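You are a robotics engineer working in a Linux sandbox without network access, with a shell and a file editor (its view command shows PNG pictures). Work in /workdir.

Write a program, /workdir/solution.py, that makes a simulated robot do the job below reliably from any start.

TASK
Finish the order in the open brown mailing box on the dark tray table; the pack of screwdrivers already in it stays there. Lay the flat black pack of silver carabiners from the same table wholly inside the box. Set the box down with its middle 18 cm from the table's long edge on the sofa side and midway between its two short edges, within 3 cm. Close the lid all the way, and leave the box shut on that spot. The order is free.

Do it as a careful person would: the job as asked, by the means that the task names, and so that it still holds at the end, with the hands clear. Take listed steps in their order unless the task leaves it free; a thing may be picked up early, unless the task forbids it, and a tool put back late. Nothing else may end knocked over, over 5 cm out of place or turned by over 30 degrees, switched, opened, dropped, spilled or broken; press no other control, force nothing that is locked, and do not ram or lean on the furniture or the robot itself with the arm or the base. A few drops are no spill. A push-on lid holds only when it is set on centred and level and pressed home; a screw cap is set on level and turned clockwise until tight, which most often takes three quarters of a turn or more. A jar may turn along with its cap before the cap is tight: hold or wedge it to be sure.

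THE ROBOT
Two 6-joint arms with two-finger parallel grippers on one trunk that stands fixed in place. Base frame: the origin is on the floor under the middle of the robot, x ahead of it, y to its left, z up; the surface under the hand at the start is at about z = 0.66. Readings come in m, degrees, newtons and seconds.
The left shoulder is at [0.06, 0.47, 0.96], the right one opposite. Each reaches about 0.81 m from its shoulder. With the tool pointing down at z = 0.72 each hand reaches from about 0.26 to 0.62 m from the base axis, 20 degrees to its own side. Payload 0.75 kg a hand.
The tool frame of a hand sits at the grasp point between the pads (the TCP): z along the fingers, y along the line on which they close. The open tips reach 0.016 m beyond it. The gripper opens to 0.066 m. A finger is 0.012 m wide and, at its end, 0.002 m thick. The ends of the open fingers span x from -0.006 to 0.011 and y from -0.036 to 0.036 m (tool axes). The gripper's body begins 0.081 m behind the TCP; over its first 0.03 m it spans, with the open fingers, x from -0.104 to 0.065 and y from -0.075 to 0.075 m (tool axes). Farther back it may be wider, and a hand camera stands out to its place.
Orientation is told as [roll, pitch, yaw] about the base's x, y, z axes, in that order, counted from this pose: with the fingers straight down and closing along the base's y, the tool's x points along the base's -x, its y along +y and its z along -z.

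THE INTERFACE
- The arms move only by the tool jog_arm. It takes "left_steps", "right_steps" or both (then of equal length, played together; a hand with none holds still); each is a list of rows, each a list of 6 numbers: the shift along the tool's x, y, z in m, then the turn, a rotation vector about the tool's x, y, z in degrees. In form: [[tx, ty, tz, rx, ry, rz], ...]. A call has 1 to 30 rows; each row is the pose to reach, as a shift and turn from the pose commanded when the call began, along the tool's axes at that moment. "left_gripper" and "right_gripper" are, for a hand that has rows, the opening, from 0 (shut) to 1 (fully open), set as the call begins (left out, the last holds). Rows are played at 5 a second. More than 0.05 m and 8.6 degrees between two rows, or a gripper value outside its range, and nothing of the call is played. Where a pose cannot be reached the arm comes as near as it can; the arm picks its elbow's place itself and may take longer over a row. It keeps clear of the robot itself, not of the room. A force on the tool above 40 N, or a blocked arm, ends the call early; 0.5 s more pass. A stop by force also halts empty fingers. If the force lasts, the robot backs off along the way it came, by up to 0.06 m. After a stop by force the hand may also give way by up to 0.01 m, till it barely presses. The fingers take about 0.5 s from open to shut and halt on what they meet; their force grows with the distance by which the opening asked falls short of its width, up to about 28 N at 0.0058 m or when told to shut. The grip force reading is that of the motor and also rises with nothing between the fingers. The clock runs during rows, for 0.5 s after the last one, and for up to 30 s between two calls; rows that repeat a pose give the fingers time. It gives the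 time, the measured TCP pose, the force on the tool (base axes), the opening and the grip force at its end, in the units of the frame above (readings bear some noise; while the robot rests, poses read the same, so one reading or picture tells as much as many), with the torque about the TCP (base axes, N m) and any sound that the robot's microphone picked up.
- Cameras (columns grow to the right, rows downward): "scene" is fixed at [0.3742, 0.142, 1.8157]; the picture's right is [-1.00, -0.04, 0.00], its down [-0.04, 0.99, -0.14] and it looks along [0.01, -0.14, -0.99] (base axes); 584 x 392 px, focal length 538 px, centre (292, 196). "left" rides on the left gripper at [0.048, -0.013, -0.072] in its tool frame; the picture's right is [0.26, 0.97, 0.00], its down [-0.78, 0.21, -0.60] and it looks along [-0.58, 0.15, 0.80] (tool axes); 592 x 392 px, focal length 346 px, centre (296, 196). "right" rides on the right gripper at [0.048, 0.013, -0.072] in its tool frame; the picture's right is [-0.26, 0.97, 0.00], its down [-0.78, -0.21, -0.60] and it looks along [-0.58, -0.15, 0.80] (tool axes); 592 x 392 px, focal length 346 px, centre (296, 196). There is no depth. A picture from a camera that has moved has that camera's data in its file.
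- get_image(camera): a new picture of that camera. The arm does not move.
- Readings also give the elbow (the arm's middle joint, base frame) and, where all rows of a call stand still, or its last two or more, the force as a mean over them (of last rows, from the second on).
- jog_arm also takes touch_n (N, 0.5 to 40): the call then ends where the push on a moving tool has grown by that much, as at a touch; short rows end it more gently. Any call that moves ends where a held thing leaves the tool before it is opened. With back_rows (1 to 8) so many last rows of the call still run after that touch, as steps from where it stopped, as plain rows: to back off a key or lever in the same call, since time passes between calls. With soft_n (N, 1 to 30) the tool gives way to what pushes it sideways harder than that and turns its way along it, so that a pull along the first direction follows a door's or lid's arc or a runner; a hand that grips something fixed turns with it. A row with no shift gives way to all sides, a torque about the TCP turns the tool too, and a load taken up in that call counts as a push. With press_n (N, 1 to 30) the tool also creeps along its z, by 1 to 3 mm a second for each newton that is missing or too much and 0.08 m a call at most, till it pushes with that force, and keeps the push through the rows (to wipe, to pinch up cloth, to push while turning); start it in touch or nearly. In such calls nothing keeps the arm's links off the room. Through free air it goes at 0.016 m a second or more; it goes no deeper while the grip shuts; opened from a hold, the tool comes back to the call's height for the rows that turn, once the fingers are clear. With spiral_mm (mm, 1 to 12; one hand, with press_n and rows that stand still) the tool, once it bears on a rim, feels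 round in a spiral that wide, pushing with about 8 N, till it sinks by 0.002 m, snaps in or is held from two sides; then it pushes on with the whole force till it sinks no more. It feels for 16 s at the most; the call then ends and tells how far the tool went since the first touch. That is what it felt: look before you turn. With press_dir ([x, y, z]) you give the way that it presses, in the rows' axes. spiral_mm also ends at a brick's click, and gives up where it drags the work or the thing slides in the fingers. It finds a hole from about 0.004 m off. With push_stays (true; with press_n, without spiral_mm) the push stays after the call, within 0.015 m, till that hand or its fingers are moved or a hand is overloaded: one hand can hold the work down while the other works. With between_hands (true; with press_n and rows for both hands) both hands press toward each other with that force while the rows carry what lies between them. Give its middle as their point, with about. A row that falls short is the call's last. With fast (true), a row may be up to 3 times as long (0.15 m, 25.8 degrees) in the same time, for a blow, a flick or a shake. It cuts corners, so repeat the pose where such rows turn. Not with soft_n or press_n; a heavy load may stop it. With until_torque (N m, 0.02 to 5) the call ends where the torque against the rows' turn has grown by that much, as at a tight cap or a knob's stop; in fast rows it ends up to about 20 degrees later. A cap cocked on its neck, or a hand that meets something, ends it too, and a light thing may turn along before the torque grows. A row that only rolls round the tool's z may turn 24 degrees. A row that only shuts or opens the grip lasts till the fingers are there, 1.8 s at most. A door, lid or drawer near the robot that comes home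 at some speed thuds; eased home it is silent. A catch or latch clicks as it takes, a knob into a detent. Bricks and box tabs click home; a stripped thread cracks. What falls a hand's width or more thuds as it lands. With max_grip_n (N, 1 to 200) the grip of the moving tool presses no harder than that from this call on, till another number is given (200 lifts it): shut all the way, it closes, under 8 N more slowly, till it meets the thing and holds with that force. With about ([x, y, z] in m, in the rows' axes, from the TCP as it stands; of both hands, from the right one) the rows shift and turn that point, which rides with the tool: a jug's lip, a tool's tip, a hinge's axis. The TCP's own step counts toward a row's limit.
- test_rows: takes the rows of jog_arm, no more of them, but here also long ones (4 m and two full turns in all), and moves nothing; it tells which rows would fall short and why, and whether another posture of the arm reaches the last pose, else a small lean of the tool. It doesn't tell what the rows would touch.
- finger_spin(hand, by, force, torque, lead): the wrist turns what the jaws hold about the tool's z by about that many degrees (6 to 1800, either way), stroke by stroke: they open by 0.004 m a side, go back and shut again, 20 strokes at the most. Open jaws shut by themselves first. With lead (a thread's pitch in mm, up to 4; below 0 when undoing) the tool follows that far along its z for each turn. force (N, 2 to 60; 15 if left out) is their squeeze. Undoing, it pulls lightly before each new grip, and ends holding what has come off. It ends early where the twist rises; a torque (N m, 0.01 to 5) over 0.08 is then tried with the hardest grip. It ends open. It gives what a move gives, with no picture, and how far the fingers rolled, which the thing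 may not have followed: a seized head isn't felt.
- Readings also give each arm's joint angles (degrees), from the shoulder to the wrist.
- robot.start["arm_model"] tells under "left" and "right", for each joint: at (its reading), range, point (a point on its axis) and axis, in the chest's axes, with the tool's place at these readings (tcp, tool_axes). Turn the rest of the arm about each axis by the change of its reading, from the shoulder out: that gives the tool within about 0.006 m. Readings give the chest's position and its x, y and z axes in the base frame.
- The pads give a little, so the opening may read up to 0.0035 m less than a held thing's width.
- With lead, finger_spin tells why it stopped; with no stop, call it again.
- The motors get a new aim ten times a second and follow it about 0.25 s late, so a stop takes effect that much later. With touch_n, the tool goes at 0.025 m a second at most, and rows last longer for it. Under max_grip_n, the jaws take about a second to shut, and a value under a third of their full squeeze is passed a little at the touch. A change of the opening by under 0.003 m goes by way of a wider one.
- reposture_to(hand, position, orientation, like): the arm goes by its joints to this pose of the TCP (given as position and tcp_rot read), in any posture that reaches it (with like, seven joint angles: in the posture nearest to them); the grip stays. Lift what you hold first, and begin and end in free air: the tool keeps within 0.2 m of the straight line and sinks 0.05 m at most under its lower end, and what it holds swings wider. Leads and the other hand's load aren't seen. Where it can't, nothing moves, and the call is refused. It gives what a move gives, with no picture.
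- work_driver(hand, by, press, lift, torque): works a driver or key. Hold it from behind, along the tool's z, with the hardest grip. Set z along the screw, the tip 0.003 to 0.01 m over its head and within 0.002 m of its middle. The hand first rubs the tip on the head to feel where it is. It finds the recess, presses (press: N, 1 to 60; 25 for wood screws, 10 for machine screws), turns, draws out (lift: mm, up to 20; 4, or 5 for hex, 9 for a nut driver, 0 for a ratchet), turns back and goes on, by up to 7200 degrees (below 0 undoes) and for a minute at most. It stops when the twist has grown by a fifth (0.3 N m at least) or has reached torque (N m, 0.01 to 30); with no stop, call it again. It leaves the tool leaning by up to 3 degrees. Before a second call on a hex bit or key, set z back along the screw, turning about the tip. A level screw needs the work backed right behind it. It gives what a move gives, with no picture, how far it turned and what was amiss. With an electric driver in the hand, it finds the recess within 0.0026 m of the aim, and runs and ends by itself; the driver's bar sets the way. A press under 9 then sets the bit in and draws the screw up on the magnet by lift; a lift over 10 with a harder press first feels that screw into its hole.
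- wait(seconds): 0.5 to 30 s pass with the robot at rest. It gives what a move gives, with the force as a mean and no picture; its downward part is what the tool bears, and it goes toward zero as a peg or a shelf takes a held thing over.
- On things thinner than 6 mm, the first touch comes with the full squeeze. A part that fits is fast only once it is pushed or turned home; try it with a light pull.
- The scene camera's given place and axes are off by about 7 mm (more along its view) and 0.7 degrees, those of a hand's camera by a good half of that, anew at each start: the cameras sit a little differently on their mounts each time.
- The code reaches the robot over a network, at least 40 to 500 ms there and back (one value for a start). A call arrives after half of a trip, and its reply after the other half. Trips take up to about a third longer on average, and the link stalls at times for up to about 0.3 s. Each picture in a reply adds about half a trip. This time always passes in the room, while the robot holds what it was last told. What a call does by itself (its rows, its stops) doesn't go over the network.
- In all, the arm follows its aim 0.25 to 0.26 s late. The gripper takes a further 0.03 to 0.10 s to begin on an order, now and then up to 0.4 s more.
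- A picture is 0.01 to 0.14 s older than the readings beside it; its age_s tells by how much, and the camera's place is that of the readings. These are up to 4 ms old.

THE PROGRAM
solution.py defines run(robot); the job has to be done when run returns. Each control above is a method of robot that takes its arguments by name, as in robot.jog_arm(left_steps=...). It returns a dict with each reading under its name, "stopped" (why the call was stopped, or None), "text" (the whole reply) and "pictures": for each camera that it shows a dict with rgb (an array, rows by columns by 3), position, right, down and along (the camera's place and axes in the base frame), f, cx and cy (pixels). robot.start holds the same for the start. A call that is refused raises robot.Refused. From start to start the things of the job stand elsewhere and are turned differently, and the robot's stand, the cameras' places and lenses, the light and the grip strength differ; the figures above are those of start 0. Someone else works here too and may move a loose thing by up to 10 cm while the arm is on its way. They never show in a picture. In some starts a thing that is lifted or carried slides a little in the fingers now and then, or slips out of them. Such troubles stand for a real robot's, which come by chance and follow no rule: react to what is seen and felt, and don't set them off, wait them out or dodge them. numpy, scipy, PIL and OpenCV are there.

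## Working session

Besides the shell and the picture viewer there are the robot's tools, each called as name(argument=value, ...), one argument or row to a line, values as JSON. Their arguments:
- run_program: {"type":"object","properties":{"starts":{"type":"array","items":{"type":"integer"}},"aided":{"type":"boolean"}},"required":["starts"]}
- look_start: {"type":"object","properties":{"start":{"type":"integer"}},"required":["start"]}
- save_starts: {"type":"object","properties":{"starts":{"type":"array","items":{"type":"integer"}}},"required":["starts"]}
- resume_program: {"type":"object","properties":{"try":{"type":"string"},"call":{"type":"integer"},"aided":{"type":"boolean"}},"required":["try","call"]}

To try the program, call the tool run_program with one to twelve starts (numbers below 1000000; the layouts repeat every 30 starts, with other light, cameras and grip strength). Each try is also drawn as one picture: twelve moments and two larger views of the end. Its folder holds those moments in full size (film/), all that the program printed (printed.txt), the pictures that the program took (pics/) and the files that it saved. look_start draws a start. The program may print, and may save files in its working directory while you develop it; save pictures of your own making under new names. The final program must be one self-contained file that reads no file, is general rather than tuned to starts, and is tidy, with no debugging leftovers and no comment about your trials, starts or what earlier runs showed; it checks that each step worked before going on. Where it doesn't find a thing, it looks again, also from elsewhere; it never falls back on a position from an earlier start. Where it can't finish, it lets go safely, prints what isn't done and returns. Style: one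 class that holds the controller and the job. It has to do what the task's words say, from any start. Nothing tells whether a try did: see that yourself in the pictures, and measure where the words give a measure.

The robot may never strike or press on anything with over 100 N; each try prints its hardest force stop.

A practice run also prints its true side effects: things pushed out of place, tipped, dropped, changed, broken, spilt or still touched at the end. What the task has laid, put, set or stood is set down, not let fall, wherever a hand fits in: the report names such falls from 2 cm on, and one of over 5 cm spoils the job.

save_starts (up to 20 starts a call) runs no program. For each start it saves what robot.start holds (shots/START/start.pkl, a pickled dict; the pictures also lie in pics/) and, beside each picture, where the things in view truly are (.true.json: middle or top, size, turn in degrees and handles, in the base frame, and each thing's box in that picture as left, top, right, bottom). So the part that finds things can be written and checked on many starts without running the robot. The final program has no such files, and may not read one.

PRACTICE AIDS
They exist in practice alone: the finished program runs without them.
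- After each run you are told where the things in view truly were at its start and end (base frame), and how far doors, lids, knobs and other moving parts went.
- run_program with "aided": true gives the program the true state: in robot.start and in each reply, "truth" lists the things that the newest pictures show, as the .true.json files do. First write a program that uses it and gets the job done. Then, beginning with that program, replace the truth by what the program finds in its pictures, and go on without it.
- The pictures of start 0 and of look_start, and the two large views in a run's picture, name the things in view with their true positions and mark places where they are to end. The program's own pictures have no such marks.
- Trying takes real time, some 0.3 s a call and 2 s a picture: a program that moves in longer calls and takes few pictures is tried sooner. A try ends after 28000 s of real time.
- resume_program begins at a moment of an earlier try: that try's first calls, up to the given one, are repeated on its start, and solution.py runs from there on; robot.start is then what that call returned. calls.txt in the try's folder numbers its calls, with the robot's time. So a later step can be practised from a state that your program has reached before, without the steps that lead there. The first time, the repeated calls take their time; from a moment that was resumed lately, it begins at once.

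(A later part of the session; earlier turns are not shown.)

View /tmp/m.png

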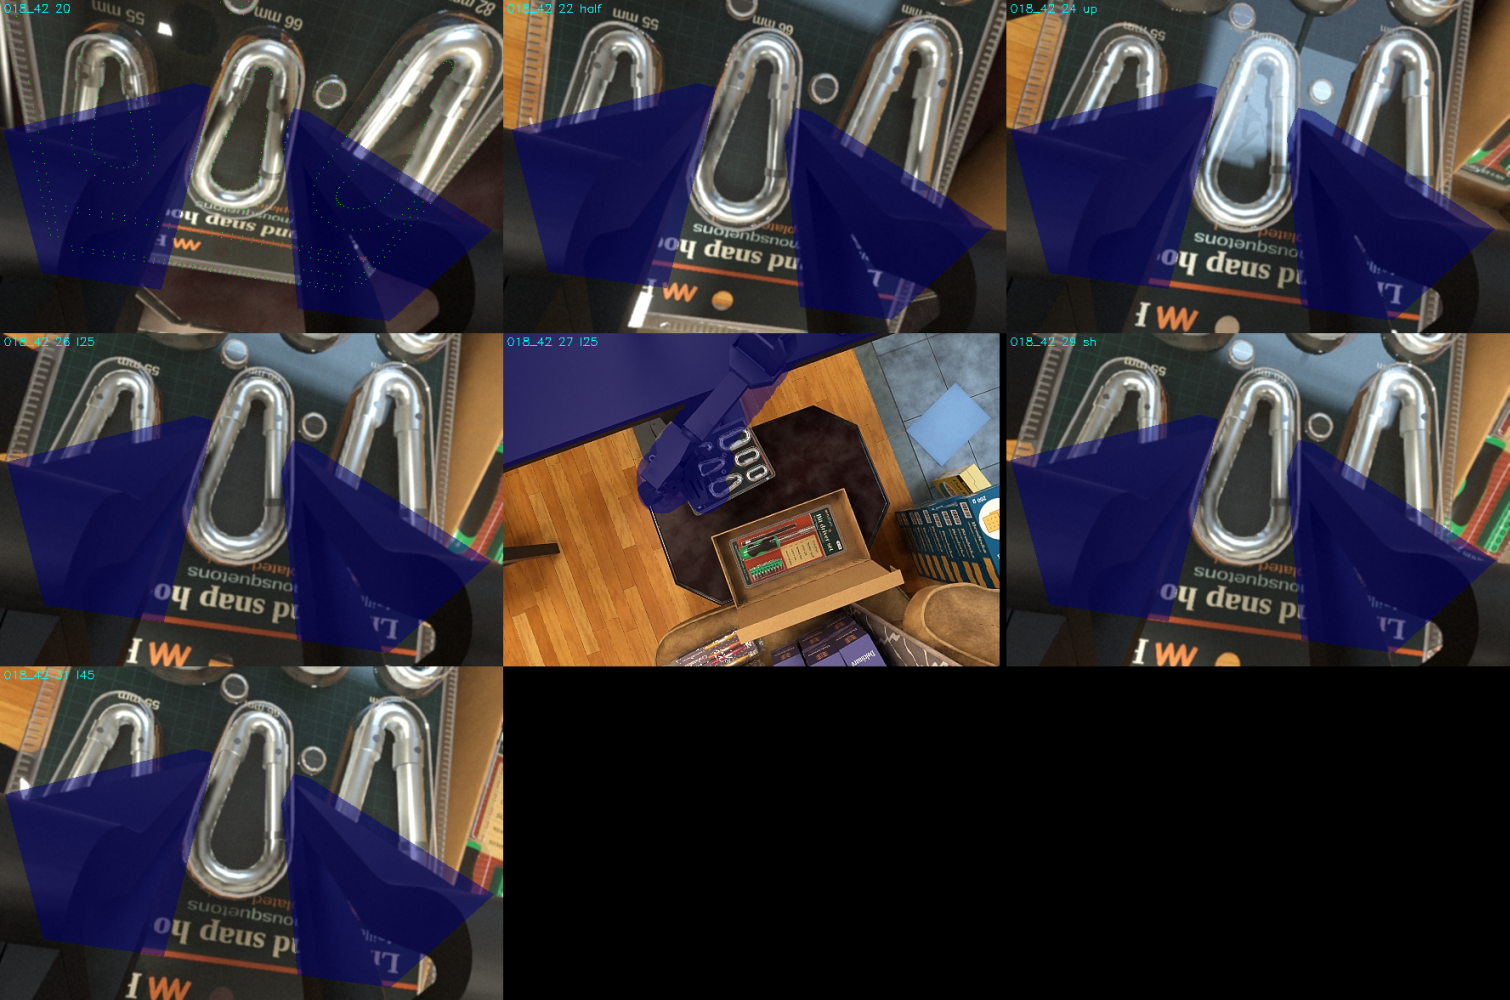

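```bash
cd /workdir/dev; ls -la . src; cat src/a_head.py; cat src/b_vision.py
```

```text
.:
total 124560
drwxr-xr-x 3 agent agent     4096 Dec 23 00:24 .
drwxr-xr-x 7 agent agent     4096 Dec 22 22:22 ..
-rw-r--r-- 1 agent agent      611 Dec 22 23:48 c1.py
-rw-r--r-- 1 agent agent     1258 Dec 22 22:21 common.py
-rw-r--r-- 1 agent agent     1298 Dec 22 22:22 e1.py
-rw-r--r-- 1 agent agent     1604 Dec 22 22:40 e2.py
-rw-r--r-- 1 agent agent     1619 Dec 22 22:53 e3.py
-rw-r--r-- 1 agent agent     1823 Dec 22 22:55 e4.py
-rw-r--r-- 1 agent agent     1413 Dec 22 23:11 e5.py
-rw-r--r-- 1 agent agent      678 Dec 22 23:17 e6.py
-rw-r--r-- 1 agent agent     1696 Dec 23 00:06 e7.py
-rw-r--r-- 1 agent agent     1064 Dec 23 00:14 e8.py
-rw-r--r-- 1 agent agent     1524 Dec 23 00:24 e9.py
-rw-r--r-- 1 agent agent   101272 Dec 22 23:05 fing.pkl
-rw-r--r-- 1 agent agent      915 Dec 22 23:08 g.py
-rw-r--r-- 1 agent agent       32 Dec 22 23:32 j1.py
-rw-r--r-- 1 agent agent      427 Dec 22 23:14 jl.py
-rw-r--r-- 1 agent agent     1051 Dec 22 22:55 kin.py
-rw-r--r-- 1 agent agent      428 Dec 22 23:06 l.py
-rw-r--r-- 1 agent agent      560 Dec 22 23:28 lay.py
-rw-r--r-- 1 agent agent     3739 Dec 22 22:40 lib0.py
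-rw-r--r-- 1 agent agent      880 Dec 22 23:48 m1.py
-rw-r--r-- 1 agent agent     1870 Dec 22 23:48 m2.py
-rw-r--r-- 1 agent agent     1157 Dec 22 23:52 m3.py
-rwxr-xr-x 1 agent agent       77 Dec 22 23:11 mk.sh
-rw-r--r-- 1 agent agent      527 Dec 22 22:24 mont.py
-rw-r--r-- 1 agent agent     2429 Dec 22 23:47 off.py
-rw-r--r-- 1 agent agent     1101 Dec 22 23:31 p1.py
-rw-r--r-- 1 agent agent 13933673 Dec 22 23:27 packs.pkl
-rw-r--r-- 1 agent agent 68740602 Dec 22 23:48 packs2.pkl
-rw-r--r-- 1 agent agent 44589198 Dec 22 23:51 packs3.pkl
-rw-r--r-- 1 agent agent     1200 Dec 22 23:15 q.py
-rw-r--r-- 1 agent agent     1399 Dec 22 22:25 rect1.py
drwxr-xr-x 2 agent agent     4096 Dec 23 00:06 src
-rw-r--r-- 1 agent agent      399 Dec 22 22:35 t1.py
-rw-r--r-- 1 agent agent     1203 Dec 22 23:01 t2.py
-rw-r--r-- 1 agent agent     3115 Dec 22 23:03 t3.py
-rw-r--r-- 1 agent agent     4431 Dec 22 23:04 t3b.py
-rw-r--r-- 1 agent agent     5148 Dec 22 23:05 t3c.py
-rw-r--r-- 1 agent agent      886 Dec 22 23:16 t5.py
-rw-r--r-- 1 agent agent      676 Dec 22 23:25 t6.py
-rw-r--r-- 1 agent agent      774 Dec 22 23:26 t7.py
-rw-r--r-- 1 agent agent      460 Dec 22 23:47 v.py
-rw-r--r-- 1 agent agent     5258 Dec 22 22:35 vis0.py

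src:
total 60
drwxr-xr-x 2 agent agent  4096 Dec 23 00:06 .
drwxr-xr-x 3 agent agent  4096 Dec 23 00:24 ..
-rw-r--r-- 1 agent agent  2516 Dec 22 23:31 a_head.py
-rw-r--r-- 1 agent agent 11561 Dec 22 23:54 b_vision.py
-rw-r--r-- 1 agent agent  8925 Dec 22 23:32 c_motion.py
-rw-r--r-- 1 agent agent  7285 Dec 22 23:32 d_plan.py
-rw-r--r-- 1 agent agent 11721 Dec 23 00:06 e_job.py
-rw-r--r-- 1 agent agent  3538 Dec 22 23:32 spy.py
from itertools import product

import cv2
import numpy as np
from numpy.linalg import inv, norm
from scipy.spatial.transform import Rotation as Rot

HANDS = ('right', 'left')
SIDE = {'left': 1, 'right': -1}
UPPER_ARM, FOREARM, WRIST = 0.306, 0.300, 0.200
FULL_OPENING, TIP = 0.066, 0.016
DOWN = np.diag([-1.0, 1.0, -1.0, 1.0])
FLANGE = Rot.from_matrix([[0, 0, 1], [0, 1, 0], [-1, 0, 0]])
# Reading less command of each joint after it has turned backward (first row) or forward.
JOINT_LAG = np.radians([[0.15, 2.1, 0.7, 0.3, 0.3, 0.3], [-0.1, -0.1, -0.4, -0.3, -0.4, -0.3]])
JOINT_LIMITS = np.array([(-170, -175, 31, -100, 14, -170), (170, -10, 155, 100, 122, 170)])


def shift(x=0.0, y=0.0, z=0.0):
    pose = np.eye(4)
    pose[:3, 3] = x, y, z
    return pose


def turn(x=0.0, y=0.0, z=0.0):
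    """Pose turned by a rotation vector in degrees."""
    pose = np.eye(4)
    pose[:3, :3] = Rot.from_rotvec([x, y, z], degrees=True).as_matrix()
    return pose


def place(pose):
    return pose[..., :3, 3]


def yaw(pose):
    return np.degrees(np.arctan2(pose[1, 0], pose[0, 0]))


def tilt(pose):
    return np.degrees(np.arccos(np.clip(pose[2, 2], -1, 1)))


def unit(vectors):
    return vectors / norm(vectors, axis=-1, keepdims=True)


def apply(poses, points):
    """Points (n, 3) carried by one pose or by a stack of poses."""
    return points @ np.swapaxes(poses[..., :3, :3], -1, -2) + poses[..., None, :3, 3]


def apart(a, b):
    """Distance and angle between two poses."""
    return norm(place(a) - place(b)), np.degrees(Rot.from_matrix(a[:3, :3].T @ b[:3, :3]).magnitude())


def line(poses, step=0.02, swing=6.0):
    """Evenly spaced poses along straight lines through the given ones, without the first."""
    out = []
    for a, b in zip(poses, poses[1:]):
        move = place(b) - place(a)
        spin = Rot.from_matrix(a[:3, :3].T @ b[:3, :3]).as_rotvec(degrees=True)
        count = int(max(norm(move) / step, norm(spin) / swing)) + 1
        out += [shift(*move * t) @ a @ turn(*spin * t) for t in np.arange(1, count + 1) / count]
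    return np.array(out)


def tightness(room):
    """Cost of having only so much room (m)."""
    return np.exp(-np.maximum(room, -0.1) / 0.004)


def fingertips(heading, lean, roll=0.0):
    """Tool pose with the fingertips at the origin, pointing down and by lean toward a heading."""
    return turn(z=heading) @ turn(y=-lean) @ turn(z=roll) @ DOWN @ shift(-0.003, 0, -TIP)


REST = {hand: shift(0.24, 0.5 * SIDE[hand], 1.1) @ DOWN for hand in HANDS}

# Table frame: middle of the top, x toward the sofa. Box frame: middle of the bottom, x toward the hinge.
TABLE_Z, TABLE_HALF, TABLE_THICKNESS = 0.66, (0.20, 0.30), 0.02
TABLE_OUTLINE = np.array([(x * side, y * side, 0) for side in (1, -1)
                          for x, y in ((0.11, -0.3), (0.2, -0.21), (0.2, 0.21), (0.11, 0.3))])
BOX_HALF, BOX_HEIGHT, WALL = (0.0925, 0.1725), 0.088, 0.004
LID_LENGTH, LID_FLAP, LID_OPEN = 0.19, 0.03, 100.0
SPOT_FROM_EDGE = 0.18
# Pack frame: middle of the card, y toward its header.
PACK_HALF = (0.081, 0.1095)
# Light rings on it (carabiners, welds): x, y and radius of one bend, y and radius of the other, width, height.
PACK_RINGS = np.array([(-46, 33.3, 15.7, -14.7, 8.3, 9.1, 6.9), (5, 39.6, 13.2, -0.6, 6.3, 7.8, 4.6),
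                       (49.7, 40.5, 11.3, 8.2, 5.9, 6, 4.5), (-53.5, -55.1, 9.7, -80.9, 9.7, 6.6, 4.2),
                       (-9.8, -49.1, 11.3, -80.7, 11.3, 8.2, 4.9), (40.4, -37.2, 13.8, -79.2, 13.8, 9.8, 6.3),
                       (-18, 1, 4.4, 1, 4.4, 2, 3), (17.4, -19.4, 4.4, -19.4, 4.4, 2, 2.5)]) / 1000
# Light bars on it (border, stripes, price tag, nut of the big link): two ends, width, height.
PACK_BARS = np.array([(-79.2, -100, -79.2, 100, 3.6, 1), (79.2, -100, 79.2, 100, 3.6, 1), (-72, 107.7, 72, 107.7, 3.6, 1),
                      (-72, -107.7, 72, -107.7, 3.6, 1), (-72, 79.6, 72, 79.6, 3.3, 1), (-72, -101.3, 72, -101.3, 4.8, 1),
                      (-66, 90.6, -45, 90.6, 10.2, 1), (25.9, -67, 25.9, -49, 10.5, 13)]) / 1000
# Where the fingers pinch the pack: the big link bears it level, the big hook serves to drag it.
LINK, HOOK = shift(0.041, -0.037), shift(-0.0475, 0.028)
PINCH_OPENING, PINCHED = 0.056, (0.036, 0.051)
CARRY_HEIGHT, REST_HEIGHT = 0.125, 0.028
RUN_UP, MAX_RISK = 0.018, 12
# The plate that carries the arms, as lowest and highest corner in the base frame.
PLATFORM = np.array([(-0.3, -0.6, 0.773), (0.18, 0.6, 0.833)])
# Outlines of the open fingers as the right hand's camera sees them, in the tool frame.
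FINGER_OUTLINES = np.array([[(16.5, -45.2, -19.9), (7.5, -35.7, 16.2), (0.9, -33.2, 12.0), (-8.0, -33.2, -28.5)],
                            [(-6.3, 32.8, -35.5), (-2.1, 32.8, 18.3), (8.7, 32.8, 17.1), (17.2, 41.8, -15.3)]]) / 1000
# The gripper behind its fingers as balls (x, y, z, radius) in the tool frame.
HAND_BALLS = np.array([(x, y, -96, 16) for x in (-12, 12) for y in (-62, -31, 0, 31, 62)]
                      + [(-82, 0, -112, 33), (-40, 0, -112, 20), (52, 13, -78, 14), (52, -13, -78, 14),
                         (0, 0, -145, 35), (0, 0, -200, 40)]) / 1000


def corners(half, z=0.0):
    return np.array([(1, -1, 1), (1, 1, 1), (-1, 1, 1), (-1, -1, 1)]) * [*half, z]


def project(picture, points):
    seen = (points - picture['position']) @ np.array([picture['right'], picture['down'], picture['along']]).T
    return seen[..., :2] / np.maximum(seen[..., 2:], 1e-3) * picture['f'] + [picture['cx'] - 0.5, picture['cy'] - 0.5]


def sample(image, pixels):
    return cv2.remap(image, pixels.astype(np.float32), None, cv2.INTER_LINEAR, borderValue=np.nan)


def brightness(picture):
    return np.log(picture['rgb'].max(-1).astype(np.float32) + 20)


def lightness(picture):
    """Low for things as dark as the table, high for all others; thin highlights are left out."""
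    image = cv2.morphologyEx(brightness(picture), cv2.MORPH_OPEN, np.ones((3, 3)))
    return 0.5 * np.tanh(3 * (image - np.percentile(image[~picture['hidden']], 75) + 0.6))


def brownness(picture):
    red, _, blue = cv2.split(picture['rgb'].astype(np.float32))
    return np.log(np.maximum(red - blue, 0) + 25)


def smooth(picture, image, sigma):
    """Blurred image, NaN where the robot is in the way."""
    return np.where(picture['hidden'], np.nan, cv2.GaussianBlur(image, (0, 0), max(0.5, sigma)))


def edge_pairs(outline, eye, gap, step):
    """Points to the left and to the right of an outline as it is seen from eye, as an array (2, n, 3)."""
    points, normals = [], []
    for a, b in zip(outline, outline[1:]):
        count = max(4, int(norm(b - a) / step))
        points.append(a + (b - a) * (np.arange(count)[:, None] + 0.5) / count)
        normals.append(unit(np.cross(eye - points[-1], b - a)))
    return np.vstack(points) + np.vstack(normals) * np.array([gap, -gap])[:, None, None]


def silhouette(outline, height, sides, eye, gap):
    """Points just inside and just outside the silhouette of some sides of an upright prism."""
    pairs = []
    for side in sides:
        ends = np.roll(outline, -side, 0)[:2]
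        turned_away = np.cross(ends[1] - ends[0], eye - ends[0])[2] > 0
        pairs.append(edge_pairs(ends + [0, 0, height * turned_away], eye, gap, 0.006))
    return np.hstack(pairs)


def platform_marks(eye, gap):
    """Pairs of a light and a dark point that show the platform. The other *_marks do so for their things."""
    low, high = PLATFORM
    outline = np.where(corners((1, 1)) > 0, high, low)
    return silhouette(outline, high[2] - low[2], [0], eye, gap)[::-1]


def table_marks(eye, gap):
    return silhouette(TABLE_OUTLINE - [0, 0, TABLE_THICKNESS], TABLE_THICKNESS, range(8), eye, gap)[::-1]


def box_marks(eye, gap):
    return silhouette(corners(BOX_HALF), BOX_HEIGHT, range(1, 4), eye, gap)


def shut_box_marks(eye, gap):
    return silhouette(corners(BOX_HALF), BOX_HEIGHT + WALL, range(4), eye, gap)


def pack_marks(eye, gap):
    strokes = []
    for x, y1, r1, y2, r2, width, z in PACK_RINGS:
        angle = np.linspace(0, 2 * np.pi, 121)
        upper = np.sin(angle) * (y1 - y2) >= r2 - r1 - 1e-9
        radius = np.where(upper, r1, r2)
        ring = np.c_[x + radius * np.cos(angle), np.where(upper, y1, y2) + radius * np.sin(angle), z + 0 * angle]
        length = np.r_[0, np.cumsum(norm(np.diff(ring, axis=0), axis=1))]
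        ring = np.transpose([np.interp(np.arange(0, length[-1], 0.003), length, column) for column in ring.T])
        strokes.append((ring, unit(np.cross(np.roll(ring, -1, 0) - np.roll(ring, 1, 0), eye - ring)), width))
    for x1, y1, x2, y2, width, z in PACK_BARS:
        bar = np.linspace((x1, y1, z), (x2, y2, z), int(np.hypot(x2 - x1, y2 - y1) / 0.005) + 2)
        strokes.append((bar, unit(np.array([y1 - y2, x2 - x1, 0])), width))
    return np.hstack([[points + side * normal * max(width / 2 - gap, 0), points + side * normal * (width / 2 + gap)]
                      for points, normal, width in strokes for side in (1, -1)])


def search(score, start, spread, rounds=12, count=240):
    """The vector with the best score near a start, by repeated sampling around the best ones so far."""
    random = np.random.default_rng(0)
    mean = best = start
    scatter = np.diag(np.square(spread))
    for _ in range(rounds):
        tries = np.vstack([best, mean, random.multivariate_normal(mean, scatter, count)])
        top = tries[np.argsort(-score(tries))[:count // 8]]
        scatter = 0.35 * scatter + 0.65 * (top - mean).T @ (top - mean) / len(top)
        best, mean = top[0], top.mean(0)
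    return best


def fit(picture, image, marks, pose, spread, gaps=(0.005, 0.003, 0.0015)):
    """Move a pose (spread: m along and degrees about its axes) until its marks match the image.

    Returns the pose, the mean contrast of the marks in view (1 at best) and the share of them in view.
    """
    def moved(offsets):
        offsets = offsets * spread
        steps = np.tile(np.eye(4), (len(offsets), 1, 1))
        steps[:, :3, 3], steps[:, :3, :3] = offsets[:, :3], Rot.from_rotvec(offsets[:, 3:], degrees=True).as_matrix()
        return pose @ steps

    def contrast(offsets):
        light, dark = np.hsplit(sample(blurred, project(picture, apply(moved(offsets), np.vstack(pairs)))), 2)
        return np.tanh(2 * (light - dark))

    def score(offsets):
        return np.nansum(contrast(offsets), 1) - 0.1 * np.square(offsets).sum(1)

    offset, pixel = np.zeros((1, 6)), norm(picture['position'] - place(pose)) / picture['f']
    for stage, gap in enumerate(np.maximum(gaps, pixel)):
        blurred = smooth(picture, image, 0.45 * gap / pixel)
        pairs = marks(apply(inv(moved(offset)[0]), picture['position'])[0], gap)
        offset = search(score, offset[0], np.repeat([0.35, 0.55], 3) ** stage)[None]
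    values = contrast(offset)
    seen = np.isfinite(values)
    return moved(offset)[0], np.nansum(values) / max(seen.sum(), 1), seen.mean()


def find(picture, image, marks, plane, reach, yaws, cell, spread):
    """Up to three fits, the best first, of a thing that lies in the xy plane of a pose and within reach of it."""
    eye = apply(inv(plane), picture['position'])[0]
    rim, cells = int(norm(marks(eye, 2 * cell), axis=2).max() * 1.15 / cell) + 3, int(reach / cell)
    x, y = np.meshgrid(*[np.arange(-cells - rim, cells + rim + 1) * cell] * 2)
    blurred = smooth(picture, image, 0.35 * cell * picture['f'] / norm(eye))
    view = sample(blurred, project(picture, apply(plane, np.dstack([x, y, 0 * x]))))
    seen = np.isfinite(view).astype(np.float32)
    near, wide = (cv2.GaussianBlur(np.nan_to_num(view), (0, 0), s) / (cv2.GaussianBlur(seen, (0, 0), s) + 1e-4)
                  for s in (0.9, 3.5))
    view = np.tanh(3 * (near - wide)) * seen
    matches = []
    for angle in yaws:
        pattern = np.zeros((2 * rim + 1,) * 2, np.float32)
        for points, sign in zip(apply(turn(z=angle), marks(apply(turn(z=-angle), eye)[0], 1.5 * cell)), (1, -1)):
            points = eye + (points - eye) * eye[2] / (eye[2] - points[:, 2:])
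            column, row = np.clip(np.round(points[:, :2].T / cell).astype(int) + rim, 0, 2 * rim)
            np.add.at(pattern, (row, column), sign)
        _, value, _, at = cv2.minMaxLoc(cv2.matchTemplate(view, cv2.GaussianBlur(pattern, (0, 0), 0.7), cv2.TM_CCORR))
        matches.append((value, plane @ shift(*(np.array(at) - cells) * cell) @ turn(z=angle)))
    poses = []
    for _, pose in sorted(matches, key=lambda match: -match[0]):
        if len(poses) < 3 and all((np.array(apart(pose, other)) > [0.02, 13]).any() for other in poses):
            poses.append(pose)
    return ranked(fit(picture, image, marks, pose, spread, np.array([2.2, 1.1, 0.5]) * cell) for pose in poses)


def ranked(fits):
    return sorted(fits, key=lambda item: -item[1] * item[2])


def hide(picture, points):
    """The picture with the convex shape of some points left out."""
    hull = cv2.convexHull(project(picture, points).astype(np.int32))
    return dict(picture, hidden=cv2.fillConvexPoly(picture['hidden'].astype(np.uint8), hull, 1) > 0)


def lid_pose(box, angle):
    """Frame in the middle of the hinge; the lid reaches along its -x and has its outside toward +z."""
    return box @ shift(BOX_HALF[0], 0, BOX_HEIGHT) @ turn(y=angle)


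def find_table_and_box(picture):
    """Fits of the table and of the open box on it."""
    light, pairs = lightness(picture), []
    for box in find(picture, (brownness(picture) + light) / 2, box_marks, shift(0.45, 0, TABLE_Z), 0.55,
                    range(-66, 67, 3), 0.005, (0.008, 0.008, 0.004, 0, 0, 2)):
        body = [apply(box[0], corners(np.add(BOX_HALF, 0.008), z)) for z in (0, BOX_HEIGHT)]
        lid_edge = apply(lid_pose(box[0], LID_OPEN) @ shift(-LID_LENGTH), corners((0.01, BOX_HALF[1] + 0.008), 0.01))
        table = find(hide(picture, np.vstack([*body, lid_edge])), light, table_marks, box[0], 0.22, range(-45, 46, 3),
                     0.005, (0.008, 0.008, 0.008, 0, 0, 2))[0]
        pairs.append((table, box))
    return max(pairs, key=lambda pair: pair[0][1] + pair[1][1])
```

```bash
cd /workdir/dev; cat src/c_motion.py; cat src/d_plan.py
```

```text
Unfinished = RuntimeError


class Packer:
    def __init__(self, robot):
        self.robot = robot
        self.state = robot.start
        chest = np.array(self.state['chest position'])
        self.shoulder = {h: chest + self.state['arm_model'][h]['point'][1] for h in HANDS}
        self.command = {h: self.tool(h) for h in HANDS}
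        self.lag = {h: JOINT_LAG.copy() for h in HANDS}
        self.mount = {camera: np.zeros(3) for camera in (*HANDS, 'scene')}
        self.table = self.box = self.pack = None
        self.lid_open = True

    def tool(self, hand):
        pose = shift(*self.state[hand + '_position'])
        pose[:3, :3] = Rot.from_euler('xyz', self.state[hand + '_tcp_rot'], degrees=True).as_matrix()
        return pose @ DOWN

    def joints(self, hand, tools):
        """Joint angles (n, 6) for a stack of tool poses."""
        wrist = place(tools) - WRIST * tools[:, :3, 2] - self.shoulder[hand]
        span = norm(wrist, axis=1)
        bend = np.arccos(np.clip((span**2 - UPPER_ARM**2 - FOREARM**2) / (2 * UPPER_ARM * FOREARM), -1, 0.99))
        heading = np.arctan2(wrist[:, 1], wrist[:, 0])
        pitch = -np.arcsin(wrist[:, 2] / span) - np.arctan2(FOREARM * np.sin(bend), UPPER_ARM + FOREARM * np.cos(bend))
        forearm = Rot.from_euler('ZY', np.c_[heading, pitch + bend])
        rest = forearm.inv() * Rot.from_matrix(tools[:, :3, :3]) * FLANGE.inv()
        return np.c_[heading, pitch, bend, rest.as_euler('XYX')]

    def tools(self, hand, joints):
        """Tool poses for a stack of joint angles."""
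        upper = Rot.from_euler('ZY', joints[:, :2])
        forearm = upper * Rot.from_euler('Y', joints[:, 2:3])
        gripper = forearm * Rot.from_euler('XYX', joints[:, 3:]) * FLANGE
        poses = np.tile(np.eye(4), (len(joints), 1, 1))
        poses[:, :3, :3] = gripper.as_matrix()
        poses[:, :3, 3] = (self.shoulder[hand] + upper.apply([UPPER_ARM, 0, 0])
                           + forearm.apply([FOREARM, 0, 0]) + gripper.apply([0, 0, WRIST]))
        return poses

    def swing(self, hand, poses, step=0.03, angle=7.0):
        """Poses through the given ones, without the first, with the joints turning evenly between them."""
        joints, out = self.joints(hand, np.array(poses)), []
        for a, b in zip(joints, joints[1:]):
            count = 1
            while True:
                part = self.tools(hand, np.linspace(a, b, count + 1))
                excess = (np.array([apart(p, q) for p, q in zip(part, part[1:])]) / [step, angle]).max()
                if excess <= 1:
                    break
                count = int(count * excess) + 1
            out += list(part[1:])
        return np.array(out)

    def play(self, hand, commands, **options):
        """Send poses as rows. False if the robot stopped or fell short."""
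        for first in range(0, len(commands), 30):
            part = np.array(commands[first:first + 30])
            steps = inv(self.command[hand]) @ part
            rows = np.c_[place(steps), Rot.from_matrix(steps[:, :3, :3]).as_rotvec(degrees=True)]
            self.state = self.robot.jog_arm(**{hand + '_steps': rows.tolist()}, **options)
            if self.state['stopped'] or 'out of reach' in self.state['text']:
                self.command[hand] = self.tool(hand)
                return False
            self.command[hand] = part[-1]
        return True

    def follow(self, hand, path, free=True, **options):
        """Lead the tool along a path, each joint commanded ahead by its lag. Free moves update the lag."""
        poses = np.array([self.tool(hand), *path])
        joints = self.joints(hand, poses)
        load = np.ones_like(joints)
        load[:, 1] = 0.2 + norm((place(poses) - self.shoulder[hand])[:, :2], axis=1) / 0.7
        lag = joints[0] - self.joints(hand, self.command[hand][None])[0]
        aims = []
        for before, after, scale in zip(joints, joints[1:], load[1:]):
            turning = np.minimum(abs(after - before) / np.radians(0.06), 1)
            lag = lag + turning * (np.where(after > before, *self.lag[hand][::-1]) * scale - lag)
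            aims.append(after - lag)
        commands = self.swing(hand, [self.command[hand], *self.tools(hand, np.array(aims + aims[-1:]))], 0.048, 8.3)
        if not self.play(hand, commands, **options):
            return False
        if free:
            reached = self.joints(hand, self.tool(hand)[None])[0]
            way = np.sign(joints[-1] - joints[-2])
            for j in np.flatnonzero((turning == 1) & (way * (reached - joints[max(0, len(joints) - 4)]) > -0.001)):
                self.lag[hand][int(way[j] > 0), j] = np.clip((reached[j] - aims[-1][j]) / load[-1, j], -0.03, 0.06)
        return True

    def take_up(self, hand):
        """Bring a hand to its rest by an absolute move, so that its commanded pose is known from then on."""
        self.state = self.robot.reposture_to(hand=hand, position=place(REST[hand]).tolist(), orientation=[0, 0, 0],
                                             like=self.state[hand + '_joint angles'])
        self.command[hand] = self.tool(hand) if self.state['stopped'] else REST[hand]

    def grip(self, hand, opening):
        self.play(hand, [self.command[hand]] * 3, **{hand + '_gripper': opening / FULL_OPENING})
        return self.state[hand + '_opening']

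    def settle(self, hand, goal, tolerance=0.0015, step=0.012):
        for _ in range(3):
            if not self.follow(hand, line([self.tool(hand), goal], step, 4)):
                return False
            if apart(self.tool(hand), goal)[0] < tolerance:
                break
        return True

    def hand_balls(self, opening):
        """The whole gripper as balls in the tool frame."""
        fingers = [(0.004, side * (opening / 2 + out), z, radius) for side in (1, -1)
                   for out, z, radius in ((0.002, 0.011, 0.005), (0.005, -0.012, 0.009), (0.008, -0.035, 0.012),
                                          (0.014, -0.06, 0.018))]
        return np.vstack([fingers, HAND_BALLS])

    def arm_balls(self, hand):
        """The arm and its gripper where they are now, as balls in the base frame."""
        balls = self.hand_balls(self.state[hand + '_opening'])
        balls[:, :3] = apply(self.tool(hand), balls[:, :3])
        elbow = self.state[hand + '_elbow']
        links = np.vstack([np.linspace(self.shoulder[hand], elbow, 10), np.linspace(elbow, balls[-1, :3], 10)])
        return np.vstack([balls, np.c_[links, np.full(len(links), 0.04)]])

    def look(self, camera):
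        """A new picture, with the pixels marked that show the robot itself."""
        return self.annotate(camera, self.robot.get_image(camera=camera)['pictures'][camera])

    def annotate(self, camera, picture):
        picture = {key: np.array(value) for key, value in picture.items()}
        hidden = np.zeros(picture['rgb'].shape[:2], np.uint8)
        if camera == 'scene':
            picture['position'] = picture['position'] + self.mount[camera]
            (x1, y1, _), (x2, y2, z) = PLATFORM
            shapes = [np.array([(x1, y1, z), (x1, y2, z), (x2 + 0.005, y2, z), (x2 + 0.005, y1, z)])]
            balls = np.vstack([self.arm_balls(hand) for hand in HANDS])
            sizes = (balls[:, 3] + 0.018) * picture['f'] / ((balls[:, :3] - picture['position']) @ picture['along'])
            for (column, row), size in zip(project(picture, balls[:, :3]), sizes):
                cv2.circle(hidden, (int(column), int(row)), int(size), 1, -1)
        else:
            tool = self.tool(camera)
            picture['position'] = picture['position'] + tool[:3, :3] @ self.mount[camera]
            finger = np.array([(-3, -1, 18), (10, -1, 18), (10, 5, 18), (-3, 5, 18),
                               (-9, -1, -45), (22, -1, -45), (24, 22, -45), (-9, 22, -45)]) / 1000
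            finger[:, 1] += self.state[camera + '_opening'] / 2
            shapes = [apply(tool, finger * [1, side, 1]) for side in (1, -1)]
        for shape in shapes:
            cv2.fillConvexPoly(hidden, cv2.convexHull(project(picture, shape).astype(np.int32)), 1)
        return dict(picture, hidden=hidden > 0)

    def calibrate(self, hand, picture):
        """Find from the outlines of the open fingers how far the hand's camera sits off its given place."""
        outlines = FINGER_OUTLINES if hand == 'right' else FINGER_OUTLINES[:, ::-1] * [1, -1, 1]
        tool, picture = self.tool(hand), dict(picture, hidden=False)

        def marks(eye, gap):
            return np.hstack([edge_pairs(outline, eye, gap, 0.001) for outline in outlines])

        fits = [fit(picture, brightness(picture) * 0.75, marks, shift(*picture['along'] * depth) @ tool,
                    [0.003] * 3 + [0] * 3, (0.002, 0.0006)) for depth in (-0.012, 0, 0.012)]
        pose, score, _ = max(fits, key=lambda item: item[1] * item[2])
        return self.mount[hand] - place(inv(tool) @ pose), score


    def obstacles(self, box):
        """Blocks (pose, half sizes) that the hands keep clear of."""
        (x, y), z = BOX_HALF, BOX_HEIGHT / 2
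        blocks = [(shift(*PLATFORM.mean(0)), np.ptp(PLATFORM, axis=0) / 2 + 0.01)]
        if not self.lid_open:
            return blocks + [(box @ shift(z=z), (x, y, z + WALL))]
        lid = lid_pose(box, LID_OPEN)
        return blocks + [(lid @ shift(-LID_LENGTH / 2), (LID_LENGTH / 2, y, WALL)),
                         (lid @ shift(-LID_LENGTH, 0, -LID_FLAP / 2), (WALL, y, LID_FLAP / 2)),
                         *[(box @ shift(side * (x - WALL / 2), 0, z), (0, y, z)) for side in (1, -1)],
                         *[(box @ shift(0, side * (y - WALL / 2), z), (x, WALL, z)) for side in (1, -1)]]

    def risk(self, hand, tools, box=None, opening=PINCH_OPENING, spare=0.0):
        """For each tool pose: near 0 with room to spare, 1 close to a joint limit or a thing, more beyond."""
        joints = np.degrees(self.joints(hand, tools.reshape(-1, 4, 4)))
        room = 0.0015 * np.minimum(joints - JOINT_LIMITS[0], JOINT_LIMITS[1] - joints).min(1)
        total = tightness(room).reshape(tools.shape[:-2])
        balls = self.hand_balls(opening)
        for pose, half in self.obstacles(self.box if box is None else box):
            beyond = abs(apply(inv(pose) @ tools, balls[:, :3])) - half
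            distance = norm(np.maximum(beyond, 0), axis=-1) + np.minimum(beyond.max(-1), 0)
            total = total + tightness((distance - balls[:, 3]).min(-1) - spare)
        return total

    def travel(self, hand, goal):
        """Go to a pose by the safest of some ways through free air."""
        start, opening = self.tool(hand), self.state[hand + '_opening']
        paths = [self.swing(hand, [start, shift(z=rise) @ start, shift(z=drop) @ goal, goal])
                 for rise, drop in product((0, 0.05, 0.1, 0.18), repeat=2)]
        path = min(paths, key=lambda p: (self.risk(hand, p, opening=opening, spare=0.015) + 0.02).sum())
        return self.follow(hand, path)

    def holds(self, *spots):
        """Ways to pinch the pack: hand, tool pose in the pack frame and a cost."""
        for spot, hand, heading, lean in product(spots, HANDS, (-90, 90), (0, 8, 16, 24)):
            yield hand, spot @ fingertips(heading, lean), (lean / 35) ** 2 + 0.1 * (heading > 0)

    def lift_spots(self, box):
        """Poses on the table from which the pack can rise between the platform and the box, and their costs."""
        now = inv(box) @ self.pack
        spots = np.array([box @ shift(x, now[1, 3] + y) @ turn(z=angle)
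                          for x, y, angle in product(np.arange(-0.3, -0.18, 0.008), np.arange(-0.12, 0.121, 0.03),
                                                     (yaw(now), 90 * round(yaw(now) / 90)))])
        outlines = apply(spots, corners(PACK_HALF))
        costs = (tightness(outlines[..., 0].min(1) - PLATFORM[1, 0] - 0.012)
                 + tightness(-BOX_HALF[0] - apply(inv(box), outlines)[..., 0].max(1) - 0.004)
                 + tightness((TABLE_HALF - abs(place(inv(self.table) @ spots)[:, :2])).min(1) - 0.05)
                 + 2 * norm(place(spots) - place(self.pack), axis=1))
        best = np.argsort(costs)[:60]
        return spots[best], costs[best]

    def slot(self, hand, hold, box):
        """The best place for the pack in the box, with its link at the front, and the cost of it."""
        offsets = np.linspace(-0.04, 0.04, 9)
        slots = np.array([box @ shift(0, y, REST_HEIGHT) @ turn(z=180) for y in offsets])
        above = shift(z=CARRY_HEIGHT - REST_HEIGHT) @ slots
        costs = (self.risk(hand, np.array([slots, above]) @ hold, box, PINCHED[0]).sum(0) + 3 * abs(offsets)
                 + tightness(apply(slots, corners(PACK_HALF))[..., 0].min(1) - PLATFORM[1, 0] - 0.02))
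        return slots[costs.argmin()], costs.min()

    def plan_packing(self):
        """The cheapest way to get the pack into the box, as its cost and the first action of it."""
        plans = []
        clearance = -BOX_HALF[0] - apply(inv(self.box) @ self.pack, corners(PACK_HALF))[:, 0].max()
        behind = (inv(self.table) @ self.box)[0, 3]
        for push in (0, 0.02, 0.04, -0.02, -0.04):
            if push and not 0.01 - clearance < push < TABLE_HALF[0] - 0.055 - behind:
                continue
            box = self.box @ shift(push)
            spots, costs = self.lift_spots(box)
            drags = list(self.holds(LINK, HOOK))
            drag_costs = np.array([self.risk(hand, self.pack @ hold, box) + self.risk(hand, spots @ hold, box) + cost
                                   for hand, hold, cost in drags])
            for (hand, hold, cost), direct in zip(self.holds(LINK), drag_costs):
                onward = costs + self.risk(hand, shift(z=CARRY_HEIGHT) @ spots @ hold, box) + self.slot(hand, hold, box)[1]
                anew = drag_costs.min(0) + self.risk(hand, spots @ hold, box) + cost + 0.8
                i, j = (onward + direct).argmin(), (onward + anew).argmin()
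                for total, action in (((onward + direct)[i], (self.carry_pack, hand, hold, spots[i])),
                                      ((onward + anew)[j], (self.drag_pack, *drags[drag_costs[:, j].argmin()][:2], spots[j]))):
                    plans.append((total + 0.5, (self.shove, 0, push)) if push else (total, action))
        return min(plans, key=lambda plan: plan[0])

    def plan_shove(self, axis, distance):
        """Cost, hand and start pose from which the open fingertips can push a wall of the box along an axis."""
        frame = self.box @ turn(z=90 * axis + 180 * (distance < 0))
        move = shift(*frame[:3, 0] * abs(distance))
        walls = [(-BOX_HALF[axis], 0.04)] + [(BOX_HALF[axis] - WALL, 0.025)] * self.lid_open
        plans = []
        for (wall, depth), hand, heading, lean in product(walls, HANDS, (0, 180), (0, 10, 20, 30)):
            overhang = depth * np.tan(np.radians(lean)) * (heading == 180)
            start = frame @ shift(wall - RUN_UP - 0.008 - overhang, 0, BOX_HEIGHT - depth) @ fingertips(heading, lean)
            poses = np.array([start, shift(z=depth + 0.03) @ start])
            cost = sum(self.risk(hand, step @ poses, step @ self.box, FULL_OPENING).sum() for step in (np.eye(4), move))
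            plans.append((cost + (lean / 50) ** 2, hand, start))
        return min(plans, key=lambda plan: plan[0])

    def plan_lid(self):
        """Cost, hand and path on which the shut fingertips reach behind the open lid and tip it over."""
        plans = []
        for hand, offset, lean, twist, roll in product(HANDS, (0, 0.07, 0.13), (0, 25, 45, 65), (0, 15, 30), (0, 180)):
            side = SIDE[hand]
            path = np.array([lid_pose(self.box, angle) @ shift(0.035 - LID_LENGTH, side * offset, gap) @ turn(y=-angle)
                             @ fingertips(side * (twist - 90), lean, roll)
                             for angle, gap in ((LID_OPEN, 0.042), (LID_OPEN, 0.042), (85, 0.01), (70, 0.006), (55, 0.006))])
            path[0] = path[0] @ shift(z=-0.08)
            cost = self.risk(hand, path[:2], opening=0, spare=0.012).sum()
            plans.append((cost + (twist / 40) ** 2 + (lean / 120) ** 2, hand, path))
        return min(plans, key=lambda plan: plan[0])
```

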